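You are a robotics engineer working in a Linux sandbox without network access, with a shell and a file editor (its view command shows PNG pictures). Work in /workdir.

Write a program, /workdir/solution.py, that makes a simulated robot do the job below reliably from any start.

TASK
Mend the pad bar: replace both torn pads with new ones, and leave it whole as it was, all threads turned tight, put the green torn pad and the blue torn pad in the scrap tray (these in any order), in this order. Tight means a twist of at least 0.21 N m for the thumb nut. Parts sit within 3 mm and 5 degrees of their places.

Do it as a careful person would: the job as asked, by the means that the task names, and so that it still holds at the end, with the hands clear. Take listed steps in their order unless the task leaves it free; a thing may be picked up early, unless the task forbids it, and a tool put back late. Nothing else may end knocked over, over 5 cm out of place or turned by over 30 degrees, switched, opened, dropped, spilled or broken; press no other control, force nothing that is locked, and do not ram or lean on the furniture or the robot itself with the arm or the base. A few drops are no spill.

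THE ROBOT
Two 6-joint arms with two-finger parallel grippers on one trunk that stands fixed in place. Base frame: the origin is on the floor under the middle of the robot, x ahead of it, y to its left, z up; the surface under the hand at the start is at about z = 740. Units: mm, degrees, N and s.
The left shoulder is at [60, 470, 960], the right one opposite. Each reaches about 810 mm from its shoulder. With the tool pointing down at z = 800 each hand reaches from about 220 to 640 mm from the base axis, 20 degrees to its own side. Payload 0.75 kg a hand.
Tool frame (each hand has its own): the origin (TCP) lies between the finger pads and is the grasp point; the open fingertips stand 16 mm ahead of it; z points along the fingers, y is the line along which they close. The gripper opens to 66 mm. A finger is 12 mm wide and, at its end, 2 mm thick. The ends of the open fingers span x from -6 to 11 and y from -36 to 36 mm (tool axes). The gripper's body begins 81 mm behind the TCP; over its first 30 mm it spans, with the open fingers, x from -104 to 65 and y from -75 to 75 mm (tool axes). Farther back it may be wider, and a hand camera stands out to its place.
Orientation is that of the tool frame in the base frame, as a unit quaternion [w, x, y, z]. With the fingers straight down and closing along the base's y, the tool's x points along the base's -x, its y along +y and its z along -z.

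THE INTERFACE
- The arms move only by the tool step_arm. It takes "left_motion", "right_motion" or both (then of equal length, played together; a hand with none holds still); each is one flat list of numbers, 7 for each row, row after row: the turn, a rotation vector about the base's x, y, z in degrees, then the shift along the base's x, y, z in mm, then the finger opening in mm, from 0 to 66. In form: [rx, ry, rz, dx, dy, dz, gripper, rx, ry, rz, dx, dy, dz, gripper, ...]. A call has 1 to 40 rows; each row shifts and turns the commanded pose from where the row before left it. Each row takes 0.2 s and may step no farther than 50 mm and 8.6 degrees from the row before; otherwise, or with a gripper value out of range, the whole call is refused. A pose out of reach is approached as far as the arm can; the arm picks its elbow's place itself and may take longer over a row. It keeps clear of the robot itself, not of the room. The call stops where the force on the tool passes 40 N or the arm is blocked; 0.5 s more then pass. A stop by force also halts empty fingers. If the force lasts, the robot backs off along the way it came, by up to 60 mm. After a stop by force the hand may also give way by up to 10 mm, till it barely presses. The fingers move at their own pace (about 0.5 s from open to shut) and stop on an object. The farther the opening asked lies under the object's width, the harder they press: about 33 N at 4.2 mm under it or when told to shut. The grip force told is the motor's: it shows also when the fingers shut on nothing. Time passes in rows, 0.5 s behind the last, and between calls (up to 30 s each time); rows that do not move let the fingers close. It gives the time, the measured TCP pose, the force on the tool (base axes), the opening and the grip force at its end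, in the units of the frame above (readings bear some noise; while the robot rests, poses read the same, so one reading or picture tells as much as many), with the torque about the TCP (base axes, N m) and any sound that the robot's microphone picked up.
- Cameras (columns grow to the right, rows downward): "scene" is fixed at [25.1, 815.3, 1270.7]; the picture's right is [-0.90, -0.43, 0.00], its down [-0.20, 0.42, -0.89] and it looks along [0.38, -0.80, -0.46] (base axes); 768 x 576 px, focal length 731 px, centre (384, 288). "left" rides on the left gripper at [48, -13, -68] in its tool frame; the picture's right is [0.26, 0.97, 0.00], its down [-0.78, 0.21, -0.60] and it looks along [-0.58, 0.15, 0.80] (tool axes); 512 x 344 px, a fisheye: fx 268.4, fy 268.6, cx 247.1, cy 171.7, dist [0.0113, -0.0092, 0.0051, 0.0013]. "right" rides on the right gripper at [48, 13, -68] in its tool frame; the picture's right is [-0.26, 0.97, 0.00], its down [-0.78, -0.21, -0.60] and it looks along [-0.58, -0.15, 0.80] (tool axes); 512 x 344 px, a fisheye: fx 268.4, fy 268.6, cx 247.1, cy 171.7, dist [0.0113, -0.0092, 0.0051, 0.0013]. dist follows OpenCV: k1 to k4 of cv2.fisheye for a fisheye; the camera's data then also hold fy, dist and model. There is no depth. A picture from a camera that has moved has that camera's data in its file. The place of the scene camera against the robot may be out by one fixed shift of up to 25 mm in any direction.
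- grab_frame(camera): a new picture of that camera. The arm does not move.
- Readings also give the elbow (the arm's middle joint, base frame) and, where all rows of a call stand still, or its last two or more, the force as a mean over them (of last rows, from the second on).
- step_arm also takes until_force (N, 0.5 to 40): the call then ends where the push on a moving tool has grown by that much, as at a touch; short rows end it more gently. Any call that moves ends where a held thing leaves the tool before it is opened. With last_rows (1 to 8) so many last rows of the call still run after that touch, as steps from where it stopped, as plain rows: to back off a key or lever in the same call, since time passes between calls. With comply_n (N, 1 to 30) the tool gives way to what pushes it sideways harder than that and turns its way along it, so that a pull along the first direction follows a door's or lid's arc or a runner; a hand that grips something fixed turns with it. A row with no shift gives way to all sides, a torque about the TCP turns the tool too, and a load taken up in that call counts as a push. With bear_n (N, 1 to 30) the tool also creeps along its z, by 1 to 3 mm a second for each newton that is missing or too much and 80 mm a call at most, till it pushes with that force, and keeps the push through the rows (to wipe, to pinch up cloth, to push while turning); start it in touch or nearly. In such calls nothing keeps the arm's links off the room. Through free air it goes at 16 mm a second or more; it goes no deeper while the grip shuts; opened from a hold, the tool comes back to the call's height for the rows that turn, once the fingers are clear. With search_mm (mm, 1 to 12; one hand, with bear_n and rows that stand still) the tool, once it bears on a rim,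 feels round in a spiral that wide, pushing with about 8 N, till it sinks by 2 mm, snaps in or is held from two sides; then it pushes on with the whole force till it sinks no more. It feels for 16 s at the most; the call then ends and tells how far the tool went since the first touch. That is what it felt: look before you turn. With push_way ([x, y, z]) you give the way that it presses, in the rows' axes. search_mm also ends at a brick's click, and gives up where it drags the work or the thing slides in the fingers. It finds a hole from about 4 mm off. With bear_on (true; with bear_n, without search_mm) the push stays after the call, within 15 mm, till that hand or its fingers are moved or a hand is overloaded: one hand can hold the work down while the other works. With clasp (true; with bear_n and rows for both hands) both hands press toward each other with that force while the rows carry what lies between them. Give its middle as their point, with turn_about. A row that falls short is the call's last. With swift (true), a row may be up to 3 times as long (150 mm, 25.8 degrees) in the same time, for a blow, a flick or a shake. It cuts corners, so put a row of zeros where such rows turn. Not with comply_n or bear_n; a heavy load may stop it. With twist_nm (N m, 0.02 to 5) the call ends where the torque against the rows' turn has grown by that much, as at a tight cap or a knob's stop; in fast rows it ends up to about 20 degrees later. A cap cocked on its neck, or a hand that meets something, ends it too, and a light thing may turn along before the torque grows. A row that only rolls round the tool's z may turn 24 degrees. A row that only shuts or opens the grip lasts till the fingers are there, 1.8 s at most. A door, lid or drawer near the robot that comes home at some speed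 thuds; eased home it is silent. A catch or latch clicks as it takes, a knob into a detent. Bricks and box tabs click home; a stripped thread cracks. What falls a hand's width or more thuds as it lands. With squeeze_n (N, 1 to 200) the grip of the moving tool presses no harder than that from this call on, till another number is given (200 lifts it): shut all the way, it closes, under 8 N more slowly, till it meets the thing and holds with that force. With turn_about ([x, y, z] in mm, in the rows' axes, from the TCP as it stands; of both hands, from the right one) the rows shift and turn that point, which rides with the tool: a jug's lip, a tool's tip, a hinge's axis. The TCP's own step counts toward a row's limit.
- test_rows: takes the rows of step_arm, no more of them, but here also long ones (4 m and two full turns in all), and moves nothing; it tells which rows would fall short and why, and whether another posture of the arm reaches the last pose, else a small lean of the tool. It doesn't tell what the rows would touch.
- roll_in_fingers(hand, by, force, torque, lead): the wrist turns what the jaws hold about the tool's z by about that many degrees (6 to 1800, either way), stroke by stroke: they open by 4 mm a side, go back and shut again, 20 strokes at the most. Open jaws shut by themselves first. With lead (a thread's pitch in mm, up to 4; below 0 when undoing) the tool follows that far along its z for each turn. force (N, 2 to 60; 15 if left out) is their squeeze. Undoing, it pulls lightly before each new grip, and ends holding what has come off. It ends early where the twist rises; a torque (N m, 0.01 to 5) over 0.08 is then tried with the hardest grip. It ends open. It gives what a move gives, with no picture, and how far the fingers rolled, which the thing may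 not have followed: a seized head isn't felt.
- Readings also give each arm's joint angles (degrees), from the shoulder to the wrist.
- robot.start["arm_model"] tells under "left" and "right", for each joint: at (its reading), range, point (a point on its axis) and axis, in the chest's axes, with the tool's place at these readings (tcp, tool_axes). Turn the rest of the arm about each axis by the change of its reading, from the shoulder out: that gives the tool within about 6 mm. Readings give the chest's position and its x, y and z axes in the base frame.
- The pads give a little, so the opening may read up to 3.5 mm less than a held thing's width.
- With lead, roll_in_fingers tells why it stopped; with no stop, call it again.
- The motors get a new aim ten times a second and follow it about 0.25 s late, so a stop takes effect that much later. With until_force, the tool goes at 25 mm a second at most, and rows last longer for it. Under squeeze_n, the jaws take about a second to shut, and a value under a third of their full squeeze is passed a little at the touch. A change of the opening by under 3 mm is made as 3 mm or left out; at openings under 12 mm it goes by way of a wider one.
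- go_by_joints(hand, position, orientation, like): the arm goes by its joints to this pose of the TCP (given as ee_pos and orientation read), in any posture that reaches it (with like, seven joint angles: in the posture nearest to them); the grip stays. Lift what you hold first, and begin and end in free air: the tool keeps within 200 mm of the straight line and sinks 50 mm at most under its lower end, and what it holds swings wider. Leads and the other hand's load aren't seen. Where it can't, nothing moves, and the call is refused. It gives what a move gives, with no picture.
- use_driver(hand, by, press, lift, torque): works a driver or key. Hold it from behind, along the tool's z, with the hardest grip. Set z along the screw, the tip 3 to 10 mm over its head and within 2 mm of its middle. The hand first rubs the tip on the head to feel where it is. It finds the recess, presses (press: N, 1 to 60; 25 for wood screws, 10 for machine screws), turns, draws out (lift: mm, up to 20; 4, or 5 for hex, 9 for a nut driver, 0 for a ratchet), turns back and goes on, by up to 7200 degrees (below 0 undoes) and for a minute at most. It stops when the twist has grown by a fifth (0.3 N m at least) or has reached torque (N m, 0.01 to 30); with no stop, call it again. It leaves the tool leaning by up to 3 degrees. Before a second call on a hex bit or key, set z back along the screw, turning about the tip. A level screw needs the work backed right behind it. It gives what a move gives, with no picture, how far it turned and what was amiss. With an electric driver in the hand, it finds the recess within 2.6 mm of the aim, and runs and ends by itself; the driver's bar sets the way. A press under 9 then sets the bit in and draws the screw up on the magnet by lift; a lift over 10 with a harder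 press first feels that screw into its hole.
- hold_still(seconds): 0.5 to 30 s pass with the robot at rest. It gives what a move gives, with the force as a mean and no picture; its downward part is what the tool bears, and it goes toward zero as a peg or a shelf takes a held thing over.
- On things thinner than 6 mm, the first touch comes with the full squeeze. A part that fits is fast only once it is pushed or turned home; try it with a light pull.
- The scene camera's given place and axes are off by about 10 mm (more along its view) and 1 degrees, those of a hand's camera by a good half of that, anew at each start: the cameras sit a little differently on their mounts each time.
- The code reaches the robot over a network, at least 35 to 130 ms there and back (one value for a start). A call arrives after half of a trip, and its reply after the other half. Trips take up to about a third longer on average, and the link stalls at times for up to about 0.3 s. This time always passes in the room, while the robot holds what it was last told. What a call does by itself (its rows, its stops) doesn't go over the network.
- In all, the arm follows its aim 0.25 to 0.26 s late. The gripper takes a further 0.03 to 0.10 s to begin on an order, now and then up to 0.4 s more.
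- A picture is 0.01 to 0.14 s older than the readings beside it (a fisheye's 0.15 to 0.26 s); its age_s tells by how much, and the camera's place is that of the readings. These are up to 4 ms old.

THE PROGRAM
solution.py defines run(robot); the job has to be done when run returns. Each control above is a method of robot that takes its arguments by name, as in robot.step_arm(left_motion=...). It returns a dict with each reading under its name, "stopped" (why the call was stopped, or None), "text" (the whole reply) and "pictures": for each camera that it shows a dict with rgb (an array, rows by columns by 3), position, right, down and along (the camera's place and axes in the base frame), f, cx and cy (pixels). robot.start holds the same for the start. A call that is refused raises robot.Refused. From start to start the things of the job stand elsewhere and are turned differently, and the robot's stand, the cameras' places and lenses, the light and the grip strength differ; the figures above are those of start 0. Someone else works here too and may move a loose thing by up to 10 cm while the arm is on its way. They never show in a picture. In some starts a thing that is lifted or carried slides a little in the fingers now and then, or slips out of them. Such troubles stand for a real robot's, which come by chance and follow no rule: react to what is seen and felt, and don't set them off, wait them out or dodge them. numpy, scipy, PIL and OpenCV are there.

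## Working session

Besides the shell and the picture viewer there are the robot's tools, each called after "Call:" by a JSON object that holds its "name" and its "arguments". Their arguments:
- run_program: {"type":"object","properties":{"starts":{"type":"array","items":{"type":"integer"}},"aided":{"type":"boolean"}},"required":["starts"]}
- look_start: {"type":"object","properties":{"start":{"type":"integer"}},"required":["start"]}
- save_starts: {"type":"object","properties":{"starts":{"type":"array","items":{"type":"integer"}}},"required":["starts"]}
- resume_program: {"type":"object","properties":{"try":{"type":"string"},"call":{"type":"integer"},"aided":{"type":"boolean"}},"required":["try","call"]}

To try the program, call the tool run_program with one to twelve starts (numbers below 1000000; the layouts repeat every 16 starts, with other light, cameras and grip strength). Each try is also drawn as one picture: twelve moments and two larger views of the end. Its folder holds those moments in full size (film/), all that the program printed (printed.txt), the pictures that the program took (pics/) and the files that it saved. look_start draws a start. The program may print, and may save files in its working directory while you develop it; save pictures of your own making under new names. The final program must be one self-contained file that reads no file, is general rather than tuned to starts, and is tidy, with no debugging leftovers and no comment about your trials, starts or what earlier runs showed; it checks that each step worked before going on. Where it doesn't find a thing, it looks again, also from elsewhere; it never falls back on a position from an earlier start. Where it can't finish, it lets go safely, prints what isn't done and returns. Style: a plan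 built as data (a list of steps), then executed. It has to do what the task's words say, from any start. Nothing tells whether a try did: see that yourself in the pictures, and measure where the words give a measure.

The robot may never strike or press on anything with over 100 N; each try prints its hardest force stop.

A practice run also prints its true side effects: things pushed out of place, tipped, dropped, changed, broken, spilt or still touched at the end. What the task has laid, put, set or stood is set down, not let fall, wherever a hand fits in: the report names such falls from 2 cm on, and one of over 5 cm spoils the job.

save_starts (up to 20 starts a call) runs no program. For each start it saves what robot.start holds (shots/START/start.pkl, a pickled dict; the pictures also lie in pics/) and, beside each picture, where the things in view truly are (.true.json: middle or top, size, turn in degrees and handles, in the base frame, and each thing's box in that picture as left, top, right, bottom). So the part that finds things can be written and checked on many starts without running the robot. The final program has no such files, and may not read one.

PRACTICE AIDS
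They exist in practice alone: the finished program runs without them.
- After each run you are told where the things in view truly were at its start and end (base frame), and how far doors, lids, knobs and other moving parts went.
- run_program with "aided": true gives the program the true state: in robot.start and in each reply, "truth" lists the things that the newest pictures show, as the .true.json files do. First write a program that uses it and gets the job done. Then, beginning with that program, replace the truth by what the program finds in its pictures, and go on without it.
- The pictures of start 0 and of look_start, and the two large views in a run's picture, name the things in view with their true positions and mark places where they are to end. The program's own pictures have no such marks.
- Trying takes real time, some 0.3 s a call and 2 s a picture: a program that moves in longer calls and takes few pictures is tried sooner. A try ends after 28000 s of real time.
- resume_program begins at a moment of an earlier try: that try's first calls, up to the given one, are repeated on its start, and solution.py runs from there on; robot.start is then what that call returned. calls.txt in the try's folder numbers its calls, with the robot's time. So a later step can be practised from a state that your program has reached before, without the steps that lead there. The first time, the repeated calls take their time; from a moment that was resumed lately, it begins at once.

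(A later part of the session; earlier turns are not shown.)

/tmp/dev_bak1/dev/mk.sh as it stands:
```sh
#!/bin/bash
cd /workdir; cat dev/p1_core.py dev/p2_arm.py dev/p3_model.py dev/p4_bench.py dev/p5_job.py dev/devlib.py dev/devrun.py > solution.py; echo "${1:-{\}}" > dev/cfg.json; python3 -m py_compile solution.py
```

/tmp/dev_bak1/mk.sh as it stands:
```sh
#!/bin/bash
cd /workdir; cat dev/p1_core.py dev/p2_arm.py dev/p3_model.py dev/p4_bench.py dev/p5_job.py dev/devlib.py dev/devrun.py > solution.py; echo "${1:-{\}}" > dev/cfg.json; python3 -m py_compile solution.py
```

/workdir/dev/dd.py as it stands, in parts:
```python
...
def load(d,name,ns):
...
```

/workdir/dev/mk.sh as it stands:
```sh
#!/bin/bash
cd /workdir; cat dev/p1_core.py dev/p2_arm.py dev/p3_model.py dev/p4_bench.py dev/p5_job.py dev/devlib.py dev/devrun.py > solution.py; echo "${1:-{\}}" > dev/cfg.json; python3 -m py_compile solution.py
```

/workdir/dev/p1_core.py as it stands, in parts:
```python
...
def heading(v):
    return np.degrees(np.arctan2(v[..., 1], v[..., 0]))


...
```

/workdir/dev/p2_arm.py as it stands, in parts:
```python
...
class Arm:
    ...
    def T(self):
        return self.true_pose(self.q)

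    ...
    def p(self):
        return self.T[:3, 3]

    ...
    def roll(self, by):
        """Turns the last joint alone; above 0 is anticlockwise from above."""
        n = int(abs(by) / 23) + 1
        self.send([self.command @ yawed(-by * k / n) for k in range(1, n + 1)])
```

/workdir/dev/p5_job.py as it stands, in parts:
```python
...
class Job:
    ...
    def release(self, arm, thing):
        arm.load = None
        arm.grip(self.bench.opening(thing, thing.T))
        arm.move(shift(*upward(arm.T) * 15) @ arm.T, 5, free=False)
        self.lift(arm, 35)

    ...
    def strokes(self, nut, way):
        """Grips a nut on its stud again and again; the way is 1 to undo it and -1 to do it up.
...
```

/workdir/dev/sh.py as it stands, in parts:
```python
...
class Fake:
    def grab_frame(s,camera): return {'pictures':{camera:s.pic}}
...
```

```bash
cd /workdir; awk '/=====/{p=($4==16)} p' runs/057_start162/log.txt | grep -v "localise\|refit" | cut -c1-150 | tail -42; python3 - <<'E'
import pickle,glob
for f in sorted(glob.glob('/workdir/runs/057_start162/shot*.pkl')):
    if int(f[-8:-4])>800:
        d=pickle.load(open(f,'rb')); print(f[-8:-4],[(t['centre'],t['yaw'],t.get('tilt')) for t in d['truth'] if t['name']=='thumb nut'])
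E
```

```text
 786  1158    turned [-0.26 -0.33  0.83]
 787  1159    turned [-0.32 -0.35  0.89]
 787  1159 screw 576.74 29.60 [-1.02 -0.31 19.56] [0.13 0.09 0.09 0.11 0.13 0.16 0.1  0.14 0.12 0.06 0.09 0.1 ]
 790  1164 pinched [-0.12 -1.15  1.65]
 791  1165    turned [-0.54 -1.11  1.66]
 792  1166    turned [-0.93 -1.04  1.74]
 793  1167    turned [-1.29 -1.03  1.71]
 794  1168    turned [-1.61 -0.72  1.78]
 795  1168    turned [-1.58 -0.31  1.73]
 796  1169    turned [-1.63  0.38  1.51]
 797  1170    turned [-1.33  0.75  1.56]
 798  1171    turned [-1.04  1.    1.53]
 799  1172    turned [-0.81  1.01  1.6 ]
 800  1172    turned [-0.4   1.07  1.65]
 801  1173    turned [0.39 1.1  1.72]
 802  1174    turned [0.65 0.9  1.78]
 803  1175    turned [0.78 0.58 1.83]
 804  1176    turned [ 0.57 -0.03  1.89]
 805  1176    turned [ 0.51 -0.46  1.95]
 805  1176 screw 276.74 29.10 [-0.19 -0.42 20.61] [0.17 0.1  0.13 0.13 0.14 0.04 0.11 0.14 0.09 0.14 0.12 0.07]
 805  1176 YAW -113.00 hand -93
 809  1184 pinched [-0.96  0.48 -1.02]
 810  1185    turned [-0.85  0.51 -1.05]
 811  1186    turned [-0.66  0.61 -1.08]
 812  1186    turned [-0.31  0.62 -0.83]
 813  1187    turned [-0.14  0.56 -0.76]
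 814  1188    turned [-0.09  0.47 -0.69]
 815  1189    turned [-0.03  0.18 -0.62]
 816  1190    turned [-0.02  0.06 -0.66]
 817  1190    turned [ 0.   -0.1  -0.69]
 818  1191    turned [-0.   -0.1  -0.73]
 819  1192    turned [-0.08 -0.15 -0.76]
 820  1193    turned [-0.05  0.21 -0.9 ]
 820  1193 screw 70.74 29.10 [-0.04 -0.49 17.72] [0.11 0.13 0.12 0.14 0.09 0.1  0.21 0.19 0.28 0.43 0.55]
 820  1193 YAW 48.00 hand 2
 823  1198 pinched [-0.34 -0.5  -1.09]
 824  1199    turned [-0.21 -3.83 -1.09]
 825  1200    turned [-0.71 -5.03 -0.81]
 826  1200    turned [-0.84 -6.17 -0.79]
 826  1200 screw 38.74 28.70 [-0.78 -5.47 17.83] [0.43 0.52 0.66]
 826  1200 YAW 42.00 hand 177
 831  1205 seat left nut [-0.11  0.04 -1.29] 0.61
0831 [([485.0, 192.0, 813.0], 42.0, 0), ([485.0, -92.0, 815.0], -46.0, 0)]
0837 [([485.0, 192.0, 813.0], 42.0, 0), ([485.0, -92.0, 815.0], -46.0, 0)]
0899 [([485.0, 192.0, 813.0], 42.0, 0), ([485.0, -92.0, 813.0], 71.0, 0)]
0904 [([485.0, 192.0, 813.0], 42.0, 0), ([485.0, -92.0, 813.0], 71.0, 0)]
0925 [([485.0, 192.0, 813.0], 74.0, 0), ([485.0, -92.0, 813.0], 71.0, 0)]
0942 [([485.0, 192.0, 813.0], 74.0, 0), ([485.0, -92.0, 813.0], 71.0, 0)]
0948 [([485.0, 192.0, 813.0], 74.0, 0), ([485.0, -92.0, 813.0], 71.0, 0)]
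0962 [([485.0, 192.0, 813.0], 74.0, 0), ([485.0, -92.0, 813.0], 71.0, 0)]
```

```bash
cd /workdir; cat > dev/x11.py <<'E'
def yawof(arm):
    tr=robot.r.grab_frame(camera=arm.side).get('truth') or []
    return [(t['yaw'],t['centre'][2]) for t in tr if t['name']=='thumb nut' and norm(np.array(t['centre'][:2])-arm.p[:2])<70]
for name in ('left nut','right nut'):
    nut=job.things[name]
    for arm,turn,arc in job.strokes(nut,1):
        out=[]
        for by in [6]*14+[-6]*20:
            arm.roll(by); out.append('%+d %.2f %s %.0f'%(by,arm.torque,yawof(arm),heading(arm.T[:3,1])))
            if by<0 and arm.torque>.6: break
        print(name,'\n'.join(out)); break
    job.release(arm,nut)
E
dev/mk.sh '{"resume":"057_start162/shot0942","exec":"/workdir/dev/x11.py"}'; grep -n grab runs/057_start162/calls.txt | tail -14
```

```text
890:890 1271.5 s grab_frame
895:895 1276.2 s grab_frame
901:901 1282.0 s grab_frame
906:906 1286.6 s grab_frame
911:911 1299.9 s grab_frame
917:917 1307.6 s grab_frame
933:933 1327.4 s grab_frame
939:939 1335.7 s grab_frame
947:947 1343.6 s grab_frame
952:952 1348.2 s grab_frame
958:958 1365.5 s grab_frame
964:964 1373.6 s grab_frame
969:969 1377.9 s grab_frame
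974:974 1382.5 s grab_frame
```

Call:
{"name": "resume_program", "arguments": {"try": "057_start162", "call": 952, "aided": true}}

```text
start 162: the program crashed; ended at 1384 s after 44 calls; force stops 0; side effects: pb nut is still touched; picture: runs/058_start162/film.png
truly, at the start (base frame, mm): silicone pad middle [377.0, 39.0, 763.0], turned -57.0 degrees; silicone pad middle [485.0, 82.0, 783.0], turned -90.0 degrees; silicone pad middle [485.0, 18.0, 783.0], turned -90.0 degrees; silicone pad middle [315.0, -82.0, 763.0], turned -107.0 degrees; clamp plate middle [485.0, 50.0, 776.0], turned -90.0 degrees; steel spacer middle [485.0, 192.0, 792.0], turned -90.0 degrees; steel spacer middle [485.0, -92.0, 792.0], turned -90.0 degrees; thumb nut middle [485.0, 192.0, 813.0], turned -90.0 degrees; thumb nut middle [485.0, -92.0, 813.0], turned -90.0 degrees; torn pad middle [485.0, 146.0, 783.0], turned -90.0 degrees; torn pad middle [485.0, -46.0, 783.0], turned -90.0 degrees; scrap tray top [452.0, -359.0, 744.0], turned -96.0 degrees; scrap tray middle [452.0, -359.0, 755.0], turned -96.0 degrees; pad bar leaflet middle [678.0, 56.0, 873.0], turned -80.0 degrees
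truly, at the end (base frame, mm): silicone pad middle [486.0, 145.0, 783.0], turned -90.0 degrees; silicone pad middle [485.0, 82.0, 783.0], turned -90.0 degrees; silicone pad middle [485.0, 18.0, 783.0], turned -90.0 degrees; silicone pad middle [486.0, -46.0, 783.0], turned 0.0 degrees; clamp plate middle [485.0, 49.0, 776.0], turned -90.0 degrees; steel spacer middle [485.0, 193.0, 792.0], turned -93.0 degrees; steel spacer middle [485.0, -92.0, 792.0], turned -58.0 degrees; thumb nut middle [485.0, 192.0, 813.0], turned 73.0 degrees; thumb nut middle [485.0, -92.0, 813.0], turned 71.0 degrees; torn pad middle [588.0, 440.0, 763.0], turned -90.0 degrees; torn pad middle [558.0, -219.0, 763.0], turned -120.0 degrees; scrap tray top [452.0, -359.0, 744.0], turned -96.0 degrees; pad bar leaflet middle [678.0, 56.0, 873.0], turned -80.0 degrees; scrap tray middle [452.0, -359.0, 755.0], turned -96.0 degrees
Traceback (most recent call last):
  File "solution.py", line 2042, in run
    if cfg.get('exec'): exec(open(cfg['exec']).read(),{**globals(),**locals()}); return
                        ~~~~^^^^^^^^^^^^^^^^^^^^^^^^^^^^^^^^^^^^^^^^^^^^^^^^^^^
  File "<string>", line 9, in <module>
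  File "solution.py", line 781, in roll
    self.send([self.command @ yawed(-by * k / n) for k in range(1, n + 1)])
    ~~~~~~~~~^^^^^^^^^^^^^^^^^^^^^^^^^^^^^^^^^^^^^^^^^^^^^^^^^^^^^^^^^^^^^^
  File "solution.py", line 711, in send
    raise Stopped(f"the {self.side} arm stopped: {reply['stopped'].split(': ', 1)[-1].split(';')[0]}")
<run_path>.Stopped: the left arm stopped: the held thing left the tool
```

```bash
cd /workdir; cat > dev/x11.py <<'E'
def yawof(arm):
    tr=robot.r.grab_frame(camera=arm.side).get('truth') or []
    return [(t['yaw'],t['centre'][2]) for t in tr if t['name']=='thumb nut' and norm(np.array(t['centre'][:2])-arm.p[:2])<70]
for name in ('left nut','right nut'):
    nut=job.things[name]
    try:
      for arm,turn,arc in job.strokes(nut,1):
        p=arm.p
        for by in [7]*9+[-7]*14:
            arm.roll(by); print('%+d %.2f %s %.0f w%.1f'%(by,arm.torque,yawof(arm),heading(arm.T[:3,1]),arm.width),(arm.p-p).round(1)[:2],robot.last.get('sound',''))
            if by<0 and arm.torque>.6: break
        break
    except Trouble as e: print(e)
    job.release(arm,nut)
E
```

```text
(no output)
```

Call:
{"name": "resume_program", "arguments": {"try": "057_start162", "call": 952, "aided": true}}

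```text
start 162: the program ran to its end; ended at 1426 s after 95 calls; force stops 0; side effects: none; picture: runs/059_start162/film.png
truly, at the start (base frame, mm): silicone pad middle [377.0, 39.0, 763.0], turned -57.0 degrees; silicone pad middle [485.0, 82.0, 783.0], turned -90.0 degrees; silicone pad middle [485.0, 18.0, 783.0], turned -90.0 degrees; silicone pad middle [315.0, -82.0, 763.0], turned -107.0 degrees; clamp plate middle [485.0, 50.0, 776.0], turned -90.0 degrees; steel spacer middle [485.0, 192.0, 792.0], turned -90.0 degrees; steel spacer middle [485.0, -92.0, 792.0], turned -90.0 degrees; thumb nut middle [485.0, 192.0, 813.0], turned -90.0 degrees; thumb nut middle [485.0, -92.0, 813.0], turned -90.0 degrees; torn pad middle [485.0, 146.0, 783.0], turned -90.0 degrees; torn pad middle [485.0, -46.0, 783.0], turned -90.0 degrees; scrap tray top [452.0, -359.0, 744.0], turned -96.0 degrees; scrap tray middle [452.0, -359.0, 755.0], turned -96.0 degrees; pad bar leaflet middle [678.0, 56.0, 873.0], turned -80.0 degrees
truly, at the end (base frame, mm): silicone pad middle [486.0, 145.0, 783.0], turned -90.0 degrees; silicone pad middle [485.0, 82.0, 783.0], turned -90.0 degrees; silicone pad middle [485.0, 18.0, 783.0], turned -90.0 degrees; silicone pad middle [486.0, -46.0, 783.0], turned 0.0 degrees; clamp plate middle [485.0, 49.0, 776.0], turned -90.0 degrees; steel spacer middle [485.0, 193.0, 792.0], turned -93.0 degrees; steel spacer middle [485.0, -92.0, 792.0], turned -58.0 degrees; thumb nut middle [485.0, 192.0, 813.0], turned 72.0 degrees; thumb nut middle [485.0, -92.0, 813.0], turned 71.0 degrees; torn pad middle [588.0, 440.0, 763.0], turned -90.0 degrees; torn pad middle [558.0, -219.0, 763.0], turned -120.0 degrees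; scrap tray top [452.0, -359.0, 744.0], turned -96.0 degrees; pad bar leaflet middle [678.0, 56.0, 873.0], turned -80.0 degrees; scrap tray middle [452.0, -359.0, 755.0], turned -96.0 degrees
+7 -0.42 [(74.0, 813.0)] -71 w29.6 [-0.7 -0.3] 
+7 -0.36 [(74.0, 813.0)] -64 w29.1 [ 0.4 -0.1] 
+7 -0.70 [(74.0, 813.0)] -57 w29.1 [-0.3 -0.3] 
+7 -0.67 [(75.0, 813.0)] -50 w29.6 [0.7 0.7] 
+7 -0.53 [(75.0, 813.0)] -43 w29.4 [2.  2.2] 
+7 -0.42 [(75.0, 813.0)] -35 w28.7 [2.7 3.8] 
+7 -0.31 [(75.0, 813.0)] -28 w28.2 [3.4 5.7] 
+7 -0.19 [(75.0, 813.0)] -20 w26.9 [3.3 7.9] 
+7 -0.21 [(75.0, 813.0)] -14 w25.7 [3.  9.6] 
-7 0.19 [(75.0, 813.0)] -19 w24.8 [ 4.  10.8] 
-7 -0.01 [(75.0, 813.0)] -26 w18.5 [ 8.  15.1] 
-7 0.14 [(71.0, 813.0)] -33 w17.5 [ 9.8 14.8] 
-7 0.02 [(71.0, 813.0)] -40 w13.9 [12.5 14.4] 
-7 0.24 [(71.0, 813.0)] -46 w11.4 [14.6 13.7] 
-7 0.17 [(72.0, 813.0)] -53 w7.0 [17.3 12. ] 
the left arm stopped: the held thing left the tool
+7 -0.31 [(77.0, 813.0)] 47 w29.8 [0.  0.2] 
+7 -0.30 [(84.0, 813.0)] 55 w29.8 [0.1 0.4] 
+7 -0.25 [(91.0, 813.0)] 61 w29.8 [0.2 0.4] 
+7 -0.31 [(98.0, 813.0)] 68 w29.8 [0.  0.6] 
+7 -0.32 [(105.0, 813.0)] 75 w29.8 [0.1 0.7] 
+7 -0.26 [(112.0, 813.0)] 82 w29.8 [0.1 0.9] 
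+7 -0.27 [(119.0, 813.0)] 89 w29.8 [-0.1  0.9] 
+7 -0.22 [(126.0, 813.0)] 96 w29.8 [-0.2  1. ] 
+7 -0.24 [(133.0, 813.0)] 103 w29.8 [-0.3  1.2] 
-7 0.23 [(128.0, 813.0)] 98 w29.8 [-0.2  1.1] 
-7 0.24 [(121.0, 813.0)] 91 w29.8 [-0.2  1. ] 
-7 0.26 [(114.0, 813.0)] 84 w29.8 [-0.1  0.8] 
-7 0.31 [(107.0, 813.0)] 77 w29.8 [-0.1  0.7] 
-7 0.26 [(99.0, 813.0)] 70 w29.8 [-0.1  0.6] 
-7 0.35 [(93.0, 813.0)] 63 w29.8 [-0.   0.3] 
-7 0.35 [(86.0, 813.0)] 56 w29.8 [-0.1  0.3] 
-7 0.33 [(79.0, 813.0)] 49 w29.8 [0.  0.1] 
-7 0.43 [(72.0, 813.0)] 42 w29.8 [-0.2 -0.1] 
-7 0.46 [(71.0, 813.0)] 35 w29.8 [-0.8  0.7] 
-7 0.42 [(71.0, 813.0)] 28 w29.1 [-1.3  2.3] 
-7 0.72 [(71.0, 813.0)] 22 w29.1 [-1.4  2.3]
```

```bash
cd /workdir; ls dev dev/bak; wc -l dev/p*.py; cat dev/e.py; cat dev/mk.sh; cat dev/final.py
```

```text
dev:
a1.py
ba.py
bak
cfg.json
cov.py
cs.py
cs2.py
d2.py
d3.py
dd.py
devlib.py
devrun.py
e.py
ev.py
ev2.py
exp10.py
final.py
fq.py
ge.py
gv.py
lags.py
lg0.py
lg1.py
lg2.py
lo.py
ls.py
mk.sh
mm.py
mont.py
nf.py
ns.py
nutlog.py
off.py
old
old2
ov.py
p0_doc.py
p1_core.py
p2_arm.py
p3_model.py
p4_bench.py
p5_job.py
p6_run.py
pl0.py
pl1.py
pm.py
rep.py
rp.py
sh.py
sheet.py
sp.py
sv0.py
sv1.py
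sv2.py
sv3.py
sv4.py
sv5.py
sv6.py
sv7.py
top.py
tq.py
tr.py
ws.py
x1.py
x10.py
x11.py
x2.py
x3.py
x4.py
x5.py
x6.py
x7.py
x8.py
x9.py

dev/bak:
final_049.py
final_056.py
p0_doc.py
p1_core.py
p1_old.py
p2_arm.py
p3_model.py
p4_bench.py
p5_job.py
p6_run.py
pl0.py
pl1.py
     6 dev/p0_doc.py
   446 dev/p1_core.py
   337 dev/p2_arm.py
   168 dev/p3_model.py
   430 dev/p4_bench.py
   568 dev/p5_job.py
    12 dev/p6_run.py
    41 dev/pl0.py
    37 dev/pl1.py
     9 dev/pm.py
  2054 total
def edit(p,*pairs):
    p='/workdir/dev/'+p; s=open(p).read()
    for a,b in zip(pairs[::2],pairs[1::2]):
        assert s.count(a)==1,(s.count(a),a)
        s=s.replace(a,b)
    open(p,'w').write(s)
def block(p,a,b,new):
    p='/workdir/dev/'+p; s=open(p).read(); i=s.index(a); j=s.index(b,i) if b else len(s)
    open(p,'w').write(s[:i]+new+s[j:])
#!/bin/bash
cd /workdir; cat dev/p1_core.py dev/p2_arm.py dev/p3_model.py dev/p4_bench.py dev/p5_job.py dev/devlib.py dev/devrun.py > solution.py; echo "${1:-{\}}" > dev/cfg.json; python3 -m py_compile solution.py
import re,ast
s='\n'.join(open(f'/workdir/dev/{f}.py').read().rstrip('\n')+'\n'+('\n' if f[:2] in('p1','p2','p3','p4') else '') for f in ("p0_doc","p1_core","p2_arm","p3_model","p4_bench","p5_job"))+open('/workdir/dev/p6_run.py').read()
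s=re.sub(r'    def note\(self, \*what\):\n        pass\n\n','',s)
s=re.sub(r'\n *(self|job)\.note\(.*','',s)
s=re.sub(r'\n *before = gap.*','',s)
s=s.replace('except self.robot.Refused as refusal:\n            return','except self.robot.Refused:\n            return')
s=re.sub(r'\n{4,}','\n\n\n',s).replace('"""\n\nfrom','"""\nfrom')
ast.parse(s); assert 'note' not in s
open('/workdir/solution.py','w').write(s); print(len(s.split('\n')),'lines; longest',max(map(len,s.split('\n'))))
```

```bash
cd /workdir; cat dev/p5_job.py
```

```text
# ---------------------------------------------------------------- the work

REST = np.array([9, -8, 132, 0, 70, 8.0])
LOOKOUTS = np.array([(5, -14, 118, 0, 61, 0), (15, -9, 112, 0, 87, 0), (30, -1, 104, 0, 68, 0),
                     (50, -5, 108, 0, 87, 0), (68, 21, 72, 0, 96, 0), (52, 21, 73, 0, 81, 0)], float)
# How far a way rises, how far it draws back toward the robot, and at what share of its length.
DETOURS = sorted(product(range(0, 240, 15), range(0, 241, 40), (.5, .2, .8)), key=lambda way: way[0] + way[1] / 2)
DETOURS = [way for way in DETOURS if way[1] or way[2] == .5]
# N m as the wrist reads it, its own friction included: at a tight nut, and on average while the fingers slip round it.
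TIGHT, SLIPPING = .55, .4
PRESS = 2.0  # newtons that keep a leaning hand from lifting a nut off its stud while the thread does not hold it
SHUT = 3.0  # fingers that read less than this hold nothing
SURE = 27   # the merit of a find that is no chance likeness
ATTEMPTS = 8


class Job:
    """The steps of the plan. Each one raises Trouble unless it has worked, and can then be tried again."""

    def __init__(self, robot):
        self.arms = [Arm(robot, side) for side in ("left", "right")]
        self.bench = Bench(self.arms)
        self.things = self.bench.things
        self.out = []    # the arms that are not at rest
        self.sweeps = 0  # how often the whole table has been looked over

    def note(self, *what):
        pass

    # ---- getting about

    def travel(self, arm, end):
        """Takes an arm through free air to a posture, over or round whatever stands in the way."""
        def room(postures):
            return self.bench.room(np.vstack([arm.extent(arm.true_pose(q)) for q in postures]))

        def moved(q, **by):
            return None if q is None else arm.solve(arm.within_reach(shift(**by) @ arm.true_pose(q)), q)

        if end is not REST:
            self.retire(*(other for other in self.arms if other is not arm))
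            self.out = [arm]
        wanted = min(room([arm.q]), room([end]), 14) - 2
        climb = arm.true_pose(end)[2, 3] - arm.p[2]
        for rise, back, share in DETOURS:
            first, last = moved(arm.q, z=rise + max(climb, 0)), moved(end, z=rise + max(-climb, 0))
            if first is None or last is None:
                continue
            middle = [moved(first + (last - first) * share, x=-back)] if back else []
            stops, path = [arm.q, first, *middle, last, end], []
            if any(q is None for q in stops) or room(stops) < wanted:
                continue
            for a, b, pace in zip(stops, stops[1:], [25, 35] + [35] * len(middle) + [18]):
                step = gap(arm.forward(a), arm.forward(b))
                rows = int(max(norm(step[:3]) / pace, abs(b - a).max() / 7) + .97)
                path += list(np.linspace(a, b, rows + 1)[1:]) + [b] * (rows > 0)
            if not path or room(path) > wanted:
                arm.follow(path + [end])
                return arm.settle()
        raise NoWay(f"the {arm.side} arm has no free way")

    def retire(self, *arms):
        for arm in arms:
            if arm in self.out:
                self.travel(arm, REST)
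                self.out.remove(arm)

    def hover(self, arm, hand, height):
        """Goes to a free pose about so high over the hand's pose."""
        for z in range(int(height), 260, 10):
            T = arm.within_reach(shift(z=z) @ hand)
            q = arm.posture(T)
            if q is not None and self.bench.room(arm.extent(T)) > 4:
                return self.travel(arm, q)
        raise NoWay(f"the {arm.side} hand finds no room over {hand[:3, 3].round()}")

    def lift(self, arm, by, pace=10.0):
        arm.move(arm.within_reach(shift(z=by) @ arm.T), pace, free=False)

    # ---- looking

    def check_hold(self, arm, view):
        """Measures how the load sits in the fingers; gives whether the picture showed that."""
        thing, axes = arm.load, yawed(heading(view.hand[:3, 1]) - 90)[:3, :3]
        spread = np.array([.8, .6, 3, 1.5, 1.5 if thing.kind is SPACER else 4, 10 if thing.kind is NUT else 3])
        for wider in (1, 4):
            T = self.bench.refit(thing, view, view.hand @ arm.caught, spread * wider, axes)
            if T is not None:
                arm.hold = inv(view.hand) @ T
                self.note("hold", thing.name, gap(arm.caught, arm.hold))
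                if abs(gap(arm.caught, arm.hold)).max() > 3:
                    arm.caught = arm.hold
                return True
            if thing.kind is SPACER:
                break
        self.note("UNSEEN", thing.name)
        return False

    def look(self, arm):
        """Takes a picture in free air, and learns from it where the hand is and how its load sits in it."""
        view = arm.look()
        if arm.load:
            self.check_hold(arm, view)
        self.bench.localise(view)
        return view

    def gauge(self, arm):
        """The pose of a load that may be touching the bar."""
        view = arm.look()
        self.check_hold(arm, view)
        return self.bench.flex(view) @ view.hand @ arm.hold

    def sweep(self, arm):
        """Pictures of the table from an arm's lookouts, which lie a little differently each time."""
        swing, roll = ((0, 0), (7, 30), (3, -30))[self.sweeps // len(self.arms) % 3]
        self.sweeps += 1
        views = []
        for posture in LOOKOUTS + (swing, 0, 0, 0, 0, roll):
            self.travel(arm, posture)
            views.append(arm.look())
        return views

    def peer(self, arm, point, height, turn, back=0.0):
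        """Looks at a point from above and from so far back, with the hand turned so far from straight ahead."""
        self.hover(arm, shift(*point) @ yawed(heading(point - arm.shoulder) + turn) @ pose(DOWN, -X * back), height)
        return self.look(arm)

    def nearest_arm(self, thing):
        return min(self.arms, key=lambda arm: abs(norm(thing.middle - arm.shoulder) - 400))

    def circle(self, thing, height):
        """Pictures of a thing's place from three sides, as far as there is room for them."""
        views, point = [], np.r_[thing.middle[:2], TABLE_Z]
        for turn in (-85, 0, 85):
            with suppress(NoWay):
                views.append(self.peer(self.nearest_arm(thing), point, height, turn, height * .45))
        return views

    def locate(self, thing, view):
        """Finds a thing that was left standing on the table in a picture of its place."""
        if not (self.bench.find(thing, [view], 25) or self.bench.find(thing, [view], 140)):
            thing.put(thing.T, LOST)
            raise Trouble(f"the {thing.name} is not where it was")
        for _, T in self.bench.rank(thing, [view], [thing.T, *SPACER.tipped(thing.T)]) if thing.kind is SPACER else ():
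            if tilt(T) > 45:
                thing.put(T, LOST)
                raise Trouble(f"the {thing.name} has fallen over")

    def feel(self, spacer):
        """Feels whether a lost spacer has dropped round its stud, where it hardly shows."""
        last = spacer.T
        spacer.put(self.bench.seat(spacer), IN_BAR)
        try:
            arm, G, _ = self.bench.route(spacer, [])
            self.hover(arm, spacer.T @ G, 50)
            self.look(arm)
            self.descend(arm, spacer, spacer.T @ G)
            self.pinch(arm, spacer, spacer.T @ G)
            self.release(arm, spacer)
        except Trouble:
            spacer.put(last, LOST)
            self.let_go()

    def leads(self, thing):
        """Where a lost thing may be: first round where it was, then anywhere."""
        yield from self.bench.discover(thing, self.circle(thing, 190), 150)[:2]
        yield from self.bench.discover(thing, [view for arm in self.arms for view in self.sweep(arm)])[:3]

    def hunt(self, thing):
        """Has a close look at each place where a lost thing may be, till one leaves no doubt."""
        last, best = thing.T, (0, None)
        for _, lead in self.leads(thing):
            thing.put(lead, ASTRAY)
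            try:
                best = max([best, *self.bench.discover(thing, self.circle(thing, 110), 25)], key=lambda find: find[0])
            finally:
                thing.put(last, LOST)
            if best[0] > SURE:
                break
        if best[1] is None:
            raise Trouble(f"the {thing.name} is nowhere to be seen")
        self.bench.judge(thing, best[1])
        self.note("FOUND", thing.name, thing.place, best[1][:3, 3], tilt(best[1]), best[0])

    def check_seat(self, thing, view):
        """Measures a part in the bar; gives whether it sits as it should.

        A spacer mirrors the plate and hardly shows, but it cannot be at its seat other than round its stud.
        """
        kind, seat = thing.kind, self.bench.seat(thing)
        spread = [1.5, 1.5, 3, 2, 2, 10 if kind is NUT else 1.5]
        T = thing.T if kind is SPACER else self.bench.refit(thing, view, thing.T, spread)
        if T is None:
            thing.put(thing.T, LOST)
            raise Trouble(f"the {thing.name} is not in the bar")
        off = T[:3, 3] - seat[:3, 3]
        self.note("seat", thing.name, off, tilt(T))
        seated = norm(off[:2]) < 2 and off[2] < 2.2 and tilt(T) < 1 + 60 / kind.radius
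        thing.put(level(T, seat[2, 3]) if seated else T, IN_BAR)
        thing.firm = seated and kind not in (NUT, SPACER)
        return seated

    def survey(self):
        """Calibrates each hand's camera, ties each arm to the bar and finds all loose things."""
        views, self.out, self.bench.floor = [], list(self.arms), None
        self.retire(*self.arms)
        for thing in self.things.values():
            thing.put(None, LOST)
        for arm in self.arms:
            arm.errors, arm.doubt = np.zeros_like(arm.errors), DOUBT
        for arm in self.arms:
            for posture in LOOKOUTS[[2, 1, 3, 4]]:
                self.travel(arm, posture)
                if arm.calibrate_camera():
                    break
            else:
                raise Trouble(f"the {arm.side} camera does not see its fingers")
            own = self.sweep(arm)
            if self.bench.align(own) < 2:
                raise Trouble(f"the {arm.side} camera does not find the bar")
            views += own
            if not self.bench.find(self.things["leaflet"], views):
                raise Trouble("the leaflet is nowhere to be seen")
            for y, height, turn in ((0, 190, 0), (60, 140, 70), (-60, 140, -70)):
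                views.append(self.peer(arm, apply(self.bench.bar.T, (0, y + 40 * arm.outward, 0)), height, turn))
        self.bench.recentre()
        for name in ("tray", "new green pad", "new blue pad"):
            if not self.bench.find(self.things[name], views):
                views += [view for arm in self.arms for view in self.sweep(arm)]
                if not self.bench.find(self.things[name], views):
                    raise Trouble(f"the {name} is nowhere to be seen")
        self.bench.map_floor(views)
        self.bench.keep_place(self.things["plate"])

    # ---- taking and putting

    def descend(self, arm, thing, hand):
        """Brings the open fingers down round the thing."""
        kind = thing.kind
        far = 30 if thing.place == ASTRAY else min(kind.height - kind.pinch[2], 18) + 20 - kind.pinch[1]
        arm.grip(self.bench.opening(thing, thing.T))
        arm.approach(shift(*upward(hand) * far) @ hand, 2)
        arm.move(hand, 4, free=False)
        arm.approach(hand, 1.5, 3, 4)
        if norm(arm.p - hand[:3, 3]) > (6 if thing.place == ASTRAY else 4):
            raise Trouble(f"the fingers do not get round the {thing.name}")

    def pinch(self, arm, thing, hand):
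        """Closes the fingers, which are about at the hand's pose, on the thing."""
        arm.hold = arm.caught = shift(y=-(inv(arm.T) @ hand)[1, 3]) @ inv(arm.T) @ thing.T
        arm.grip(0)
        arm.pinched = arm.width
        low, high = (SHUT, OPEN) if thing.place == ASTRAY else thing.kind.width
        if not low < arm.width < high:
            thing.put(thing.T, thing.place if thing.place == IN_BAR else LOST)
            raise Trouble(f"the fingers did not close on the {thing.name}")

    def take(self, thing, goals):
        """Picks a thing up; gives the arm and where it is to take it, which is one of the goals or on the way to them."""
        for _ in range(5):
            arm, G, end = self.bench.route(thing, goals(thing))
            was = thing.T
            self.hover(arm, was @ G, 50)
            (self.check_seat if thing.place == IN_BAR else self.locate)(thing, self.look(arm))
            moved = gap(was, thing.T)
            if norm(moved[:3]) < 8 and norm(moved[3:]) < 6:
                break
        else:
            raise Trouble(f"the {thing.name} does not stay where it is seen")
        self.descend(arm, thing, thing.T @ G)
        self.note("take", thing.name, arm.side, gap(thing.T @ G, arm.T))
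        self.pinch(arm, thing, thing.T @ G)
        if not self.pull(arm, thing):
            raise Trouble(f"the {thing.name} is stuck")
        return arm, end

    def pull(self, arm, thing):
        """Lifts what the fingers have closed on straight up, till it is free; lowers it again if it sticks."""
        start, rise = arm.T, self.bench.rise(thing, thing.T)
        arm.load, thing.firm = thing, False
        for height in {PLATE: (14, rise), NUT: (rise,)}.get(thing.kind, ()) if thing.place == IN_BAR else ():
            arm.move(shift(z=height) @ start, 3, free=False)
            T = self.gauge(arm)
            self.note("pull", height, gap(thing.T, T))
            if T[2, 3] - thing.T[2, 3] < height - 9 or tilt(T) > tilt(thing.T) + 2 + 150 / thing.kind.radius:
                arm.move(shift(z=-2) @ start, 3, free=False)
                arm.load = None
                return False
        if arm.p[2] < start[2, 3] + rise - 4:
            arm.move(shift(z=rise) @ start, 4, free=False)
        self.lift(arm, 15)
        self.look(arm)
        return True

    def hoist(self, arm):
        """Lifts the load slowly over the studs, whatever it has been caught on."""
        for _ in range(2):
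            self.lift(arm, max(TABLE_Z + STUD_TOP + 15 - arm.bottom(), 3), 4)
            self.look(arm)

    def right(self, thing):
        """Picks up a thing that lies astray, and sets it down at a free place."""
        arm, G = self.bench.rescue(thing)
        self.hover(arm, thing.T @ G, 60)
        T = self.bench.refit(thing, self.look(arm), thing.T, [2, 2, 1.5, 2, 2, 2])
        try:
            if T is None:
                raise Trouble(f"the {thing.name} is not where it was")
            thing.T = T
            self.descend(arm, thing, T @ G)
        except Trouble:
            thing.place = LOST
            raise
        self.note("right", thing.name, arm.side, G[:3, 3], rotvec(G[:3, :3] @ DOWN), 180 - tilt(T @ G), gap(T @ G, arm.T))
        self.pinch(arm, thing, T @ G)
        arm.load = thing
        self.hoist(arm)
        self.park(arm)

    def release(self, arm, thing):
        arm.load = None
        arm.grip(self.bench.opening(thing, thing.T))
        arm.move(shift(*upward(arm.T) * 15) @ arm.T, 5, free=False)
        self.lift(arm, 35)

    def set_down(self, arm, goal, place):
        thing, hand = arm.load, goal @ inv(arm.hold)
        arm.approach(shift(z=8) @ hand, 2.5)
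        arm.move(shift(z=-2.5) @ hand, 2.5, free=False)
        self.note("down", thing.name, gap(hand, arm.T), arm.force)
        if arm.p[2] - hand[2, 3] > 12:
            raise Trouble(f"the {thing.name} does not get down to its place")
        thing.put(goal, place)
        self.release(arm, thing)

    def park(self, arm, spot=None):
        """Sets the load down on the table, at a free place if none is given. One that is left tipped has to be sought."""
        thing, spot = arm.load, self.bench.landing(arm) if spot is None else spot
        self.hover(arm, spot @ inv(arm.hold), 45)
        if not self.bench.vacant(self.look(arm), thing, spot):
            raise Trouble(f"something stands where the {thing.name} was to go")
        self.set_down(arm, spot, ON_TABLE if tilt(spot) < 10 else LOST)
        if thing.place == ON_TABLE:
            self.locate(thing, self.look(arm))

    def bring(self, thing, goals):
        """Picks a thing up in a grasp that reaches one of the goals, passing it over the table if need be."""
        for _ in range(4):
            arm, end = self.take(thing, goals)
            if end[2, 3] > TABLE_Z:
                return arm, end
            self.park(arm, end)
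        raise Trouble(f"the {thing.name} cannot be brought any nearer")

    def insert(self, arm, goal):
        """Lowers the load into its seat, lifting it and aiming anew whenever it lands on a rim."""
        thing, entry, drift = arm.load, arm.load.kind.entry, np.zeros(3)
        self.hover(arm, goal @ inv(arm.hold), max(entry + 15, 40))
        for attempt in range(12):
            self.look(arm)
            aim = shift(*rot(Z * 137.5 * attempt) @ X * thing.kind.play * np.sqrt(attempt) / 2) @ goal
            hand = shift(*-drift) @ aim @ inv(arm.hold)
            slack = thing.kind.slack + min(attempt / 7, 1)
            arm.approach(shift(z=entry + 3.5) @ hand, .7, 4)
            before = gap(hand, arm.T)
            for height in (entry - 8, -4) if entry > 8 else (-4,):
                arm.move(shift(z=height) @ hand, 2 if arm.p[2] > hand[2, 3] + entry - 2 else 4, free=False)
                T = self.gauge(arm)
                self.note("insert", thing.name, before[:3], gap(hand, arm.T)[:3], gap(goal, T))
                off = (T - goal)[:3, 3]
                if off[2] > max(height + 4.5, slack) or norm(off[:2]) > 1.2 + slack or tilt(T) > 1 + 130 / thing.kind.radius:
                    break
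            else:
                thing.put(shift(*goal[:3, 3]) @ yawed(heading(T[:3, 0])), IN_BAR)
                return self.release(arm, thing)
            drift[:2] = np.clip(drift + .3 * (T - aim)[:3, 3], -1.5, 1.5)[:2]
            arm.move(shift(z=entry + 12) @ hand, 4, free=False)
        raise Trouble(f"the {thing.name} does not go in")

    # ---- nuts

    def strokes(self, nut, way):
        """Grips a nut on its stud again and again; the way is 1 to undo it and -1 to do it up.

        Each time it yields the arm, a function that turns the nut by so many degrees, and the most that it may turn.
        """
        arm, lean, low, arc = self.bench.sweep(nut)
        first, last = (low, low + arc)[::way]

        def hand(yaw):
            return shift(*self.bench.seat(nut)[:3, 3] - Z) @ NUT.grasp(yaw, lean)

        def swing(by, press=0.0):
            nonlocal yaw
            if lean:
                steps = np.linspace(yaw, yaw + by, int(abs(by) / 7.5) + 2)[1:]
                arm.follow(arm.postures([hand(step) for step in steps]), free=False, press=press)
            else:
                arm.roll(by)
            yaw += by

        def turn(by):
            swing(way * by, PRESS)
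            self.note("   turned", arm.p - hand(yaw)[:3, 3])
            nut.undone = max(nut.undone + way * by, 0)
            nut.T = shift(*self.bench.seat(nut)[:3, 3]) @ yawed(yaw - 30)

        self.hover(arm, hand(first + way * 30), 45)
        self.check_seat(nut, self.look(arm))
        yaw = first + way * (way * (heading(nut.T[:3, 0]) + 30 - first) % 60)
        self.descend(arm, nut, hand(yaw))
        for _ in range(int(2 * TURNS / arc)):
            nut.T = shift(*self.bench.seat(nut)[:3, 3]) @ yawed(yaw - 30)
            self.pinch(arm, nut, hand(yaw))
            self.note("pinched", arm.p - hand(yaw)[:3, 3])
            yield arm, turn, abs(last - yaw)
            arm.grip(NUT.opening)
            swing(first - yaw)
            arm.approach(hand(yaw), 2, 2)
        raise Trouble(f"the {nut.name} turns and turns")

    def unscrew(self, nut):
        for arm, turn, arc in self.strokes(nut, 1) if nut.place == IN_BAR else ():
            turn(arc)
            self.note("undo", nut.undone, arm.width, arm.p - self.bench.seat(nut)[:3, 3], arm.torque)
            if nut.undone > FREE and self.pull(arm, nut):
                return self.park(arm)

    def screw(self, nut, short=0):
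        """Does a nut up till it is tight, or till it is so many degrees short of that.

        It is tight once it has stopped two strokes, or the fingers have kept slipping round it.
        """
        if nut.place != IN_BAR:
            self.fit(nut)
        stops = slips = 0
        for arm, turn, arc in self.strokes(nut, -1):
            torques = [0.0] * 6
            while arc > 1 and torques[-1] < TIGHT and np.mean(torques[-6:]) < SLIPPING and (nut.undone > short or not short):
                step = min(6 if torques[-1] > .3 else 20, arc)
                turn(step)
                arc -= step
                torques.append(arm.torque)
            stops, slips = stops + (torques[-1] >= TIGHT), slips + (np.mean(torques[-6:]) >= SLIPPING)
            tight = stops >= 2 or slips >= 8
            self.note("screw", nut.undone, arm.width, arm.p - self.bench.seat(nut)[:3, 3], np.array(torques[6:][-12:]))
            if tight or short and nut.undone <= short:
                break
        nut.undone *= not tight
        self.release(arm, nut)
        if not self.check_seat(nut, self.look(arm)):
            nut.undone += (nut.T - self.bench.seat(nut))[2, 3] / THREAD * TURNS
            raise Trouble(f"the {nut.name} has not gone down")

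    # ---- the steps

    def remove(self, thing):
        if thing.place == IN_BAR:
            self.park(*self.take(thing, lambda _: []))

    def fit(self, thing):
        """Puts a part into the bar, unless it sits there already. The plate only goes on over four seated pads."""
        if thing.place == IN_BAR:
            if thing.firm or self.check_seat(thing, self.peer(self.nearest_arm(thing), thing.middle, 80, 0, 20)):
                return
        if thing.kind is PLATE:
            self.remove(thing)
            for name in ("new green pad", "red pad", "white pad", "new blue pad"):
                self.fit(self.things[name])
        thing.undone = TURNS if thing.kind is NUT else 0
        arm, end = self.bring(thing, self.bench.seats)
        self.insert(arm, end)
        if not self.check_seat(thing, self.look(arm)):
            raise Trouble(f"the {thing.name} does not sit right")

    def start(self, nut):
        """One nut alone, done up tight, would lever the plate's other end up."""
        self.screw(nut, short=TURNS / 3)

    def scrap(self, thing):
        if thing.place == IN_TRAY:
            return
        tray = self.things["tray"]
        arm, goal = self.bring(thing, self.bench.tray_places)
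        self.hover(arm, goal @ inv(arm.hold), 45)
        T = self.bench.refit(tray, self.look(arm), tray.T, [5, 5, 1, .3, .3, 2])
        self.note("tray", T is not None and gap(tray.T, T))
        if T is None or norm(gap(tray.T, T)) > 15:
            tray.place = LOST
            raise Trouble("the tray is not where it was")
        self.set_down(arm, shift(*(T @ inv(tray.T) @ goal)[:2, 3], goal[2, 3]) @ pose(goal[:3, :3]), IN_TRAY)
        T = self.bench.refit(thing, self.look(arm), level(thing.T, TABLE_Z + TRAY_FLOOR), [4, 4, 3, 2, 2, 5])
        if T is None or not self.bench.in_tray(T):
            thing.place = LOST
            raise Trouble(f"the {thing.name} is not in the tray")
        thing.T = T

    def let_go(self):
        """Sets down what a hand holds. An empty hand, or one whose load is caught fast, opens and rises clear."""
        for arm in self.out:
            arm.rest()
            thing = arm.load
            if thing and arm.width > .6 * arm.pinched:
                try:
                    self.hoist(arm)
                except Stopped:
                    pass
                else:
                    self.park(arm)
                    continue
            if thing:
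                thing.put(arm.T @ arm.hold, LOST)
                arm.load = None
            arm.grip(min(max(arm.opening, arm.width + 10), OPEN))
            self.lift(arm, 40, 5)
            arm.grip(OPEN)

    def recover(self):
        """Frees the hands, finds what is lost and rights what lies astray."""
        self.let_go()
        if self.bench.floor is None:
            return
        if self.things["plate"].place == LOST:
            for thing in self.things.values():
                thing.firm &= thing.kind is BASE
        for thing, _ in product(self.things.values(), range(4)):
            if thing.place == LOST and thing.kind is SPACER and norm((thing.T - self.bench.seat(thing))[:2, 3]) < 30:
                self.feel(thing)
            if thing.place == LOST:
                self.hunt(thing)
            if thing.place == ASTRAY:
                self.right(thing)
        for thing in self.things.values():
            if thing.place in (LOST, ASTRAY):
                raise Trouble(f"the {thing.name} does not stand up")

    def withdraw(self):
        self.retire(*self.arms)


PLAN = [
    ("survey",),
    ("unscrew", "left nut"), ("remove", "left spacer"), ("unscrew", "right nut"), ("remove", "right spacer"),
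    ("remove", "plate"),
    ("remove", "torn green pad"), ("remove", "torn blue pad"),
    ("fit", "new blue pad"), ("fit", "new green pad"),
    ("fit", "plate"), ("fit", "left spacer"), ("fit", "right spacer"),
    ("fit", "right nut"), ("start", "right nut"), ("fit", "left nut"), ("screw", "left nut"), ("screw", "right nut"),
    ("screw", "left nut"),
    ("scrap", "torn green pad"), ("scrap", "torn blue pad"),
    ("withdraw",),
]


def perform(job, step):
    """Does a step, putting things right and trying again where it fails; gives whether it was done."""
    action, *names = step
    for attempt in range(ATTEMPTS):
        job.bench.whim = attempt * .7
        try:
            if attempt:
                job.recover()
            getattr(job, action)(*[job.things[name] for name in names])
            return True
        except Trouble as trouble:
            print(f"{' '.join(step)}: {trouble}")
            job.note("TROUBLE", trouble)
    return False
```

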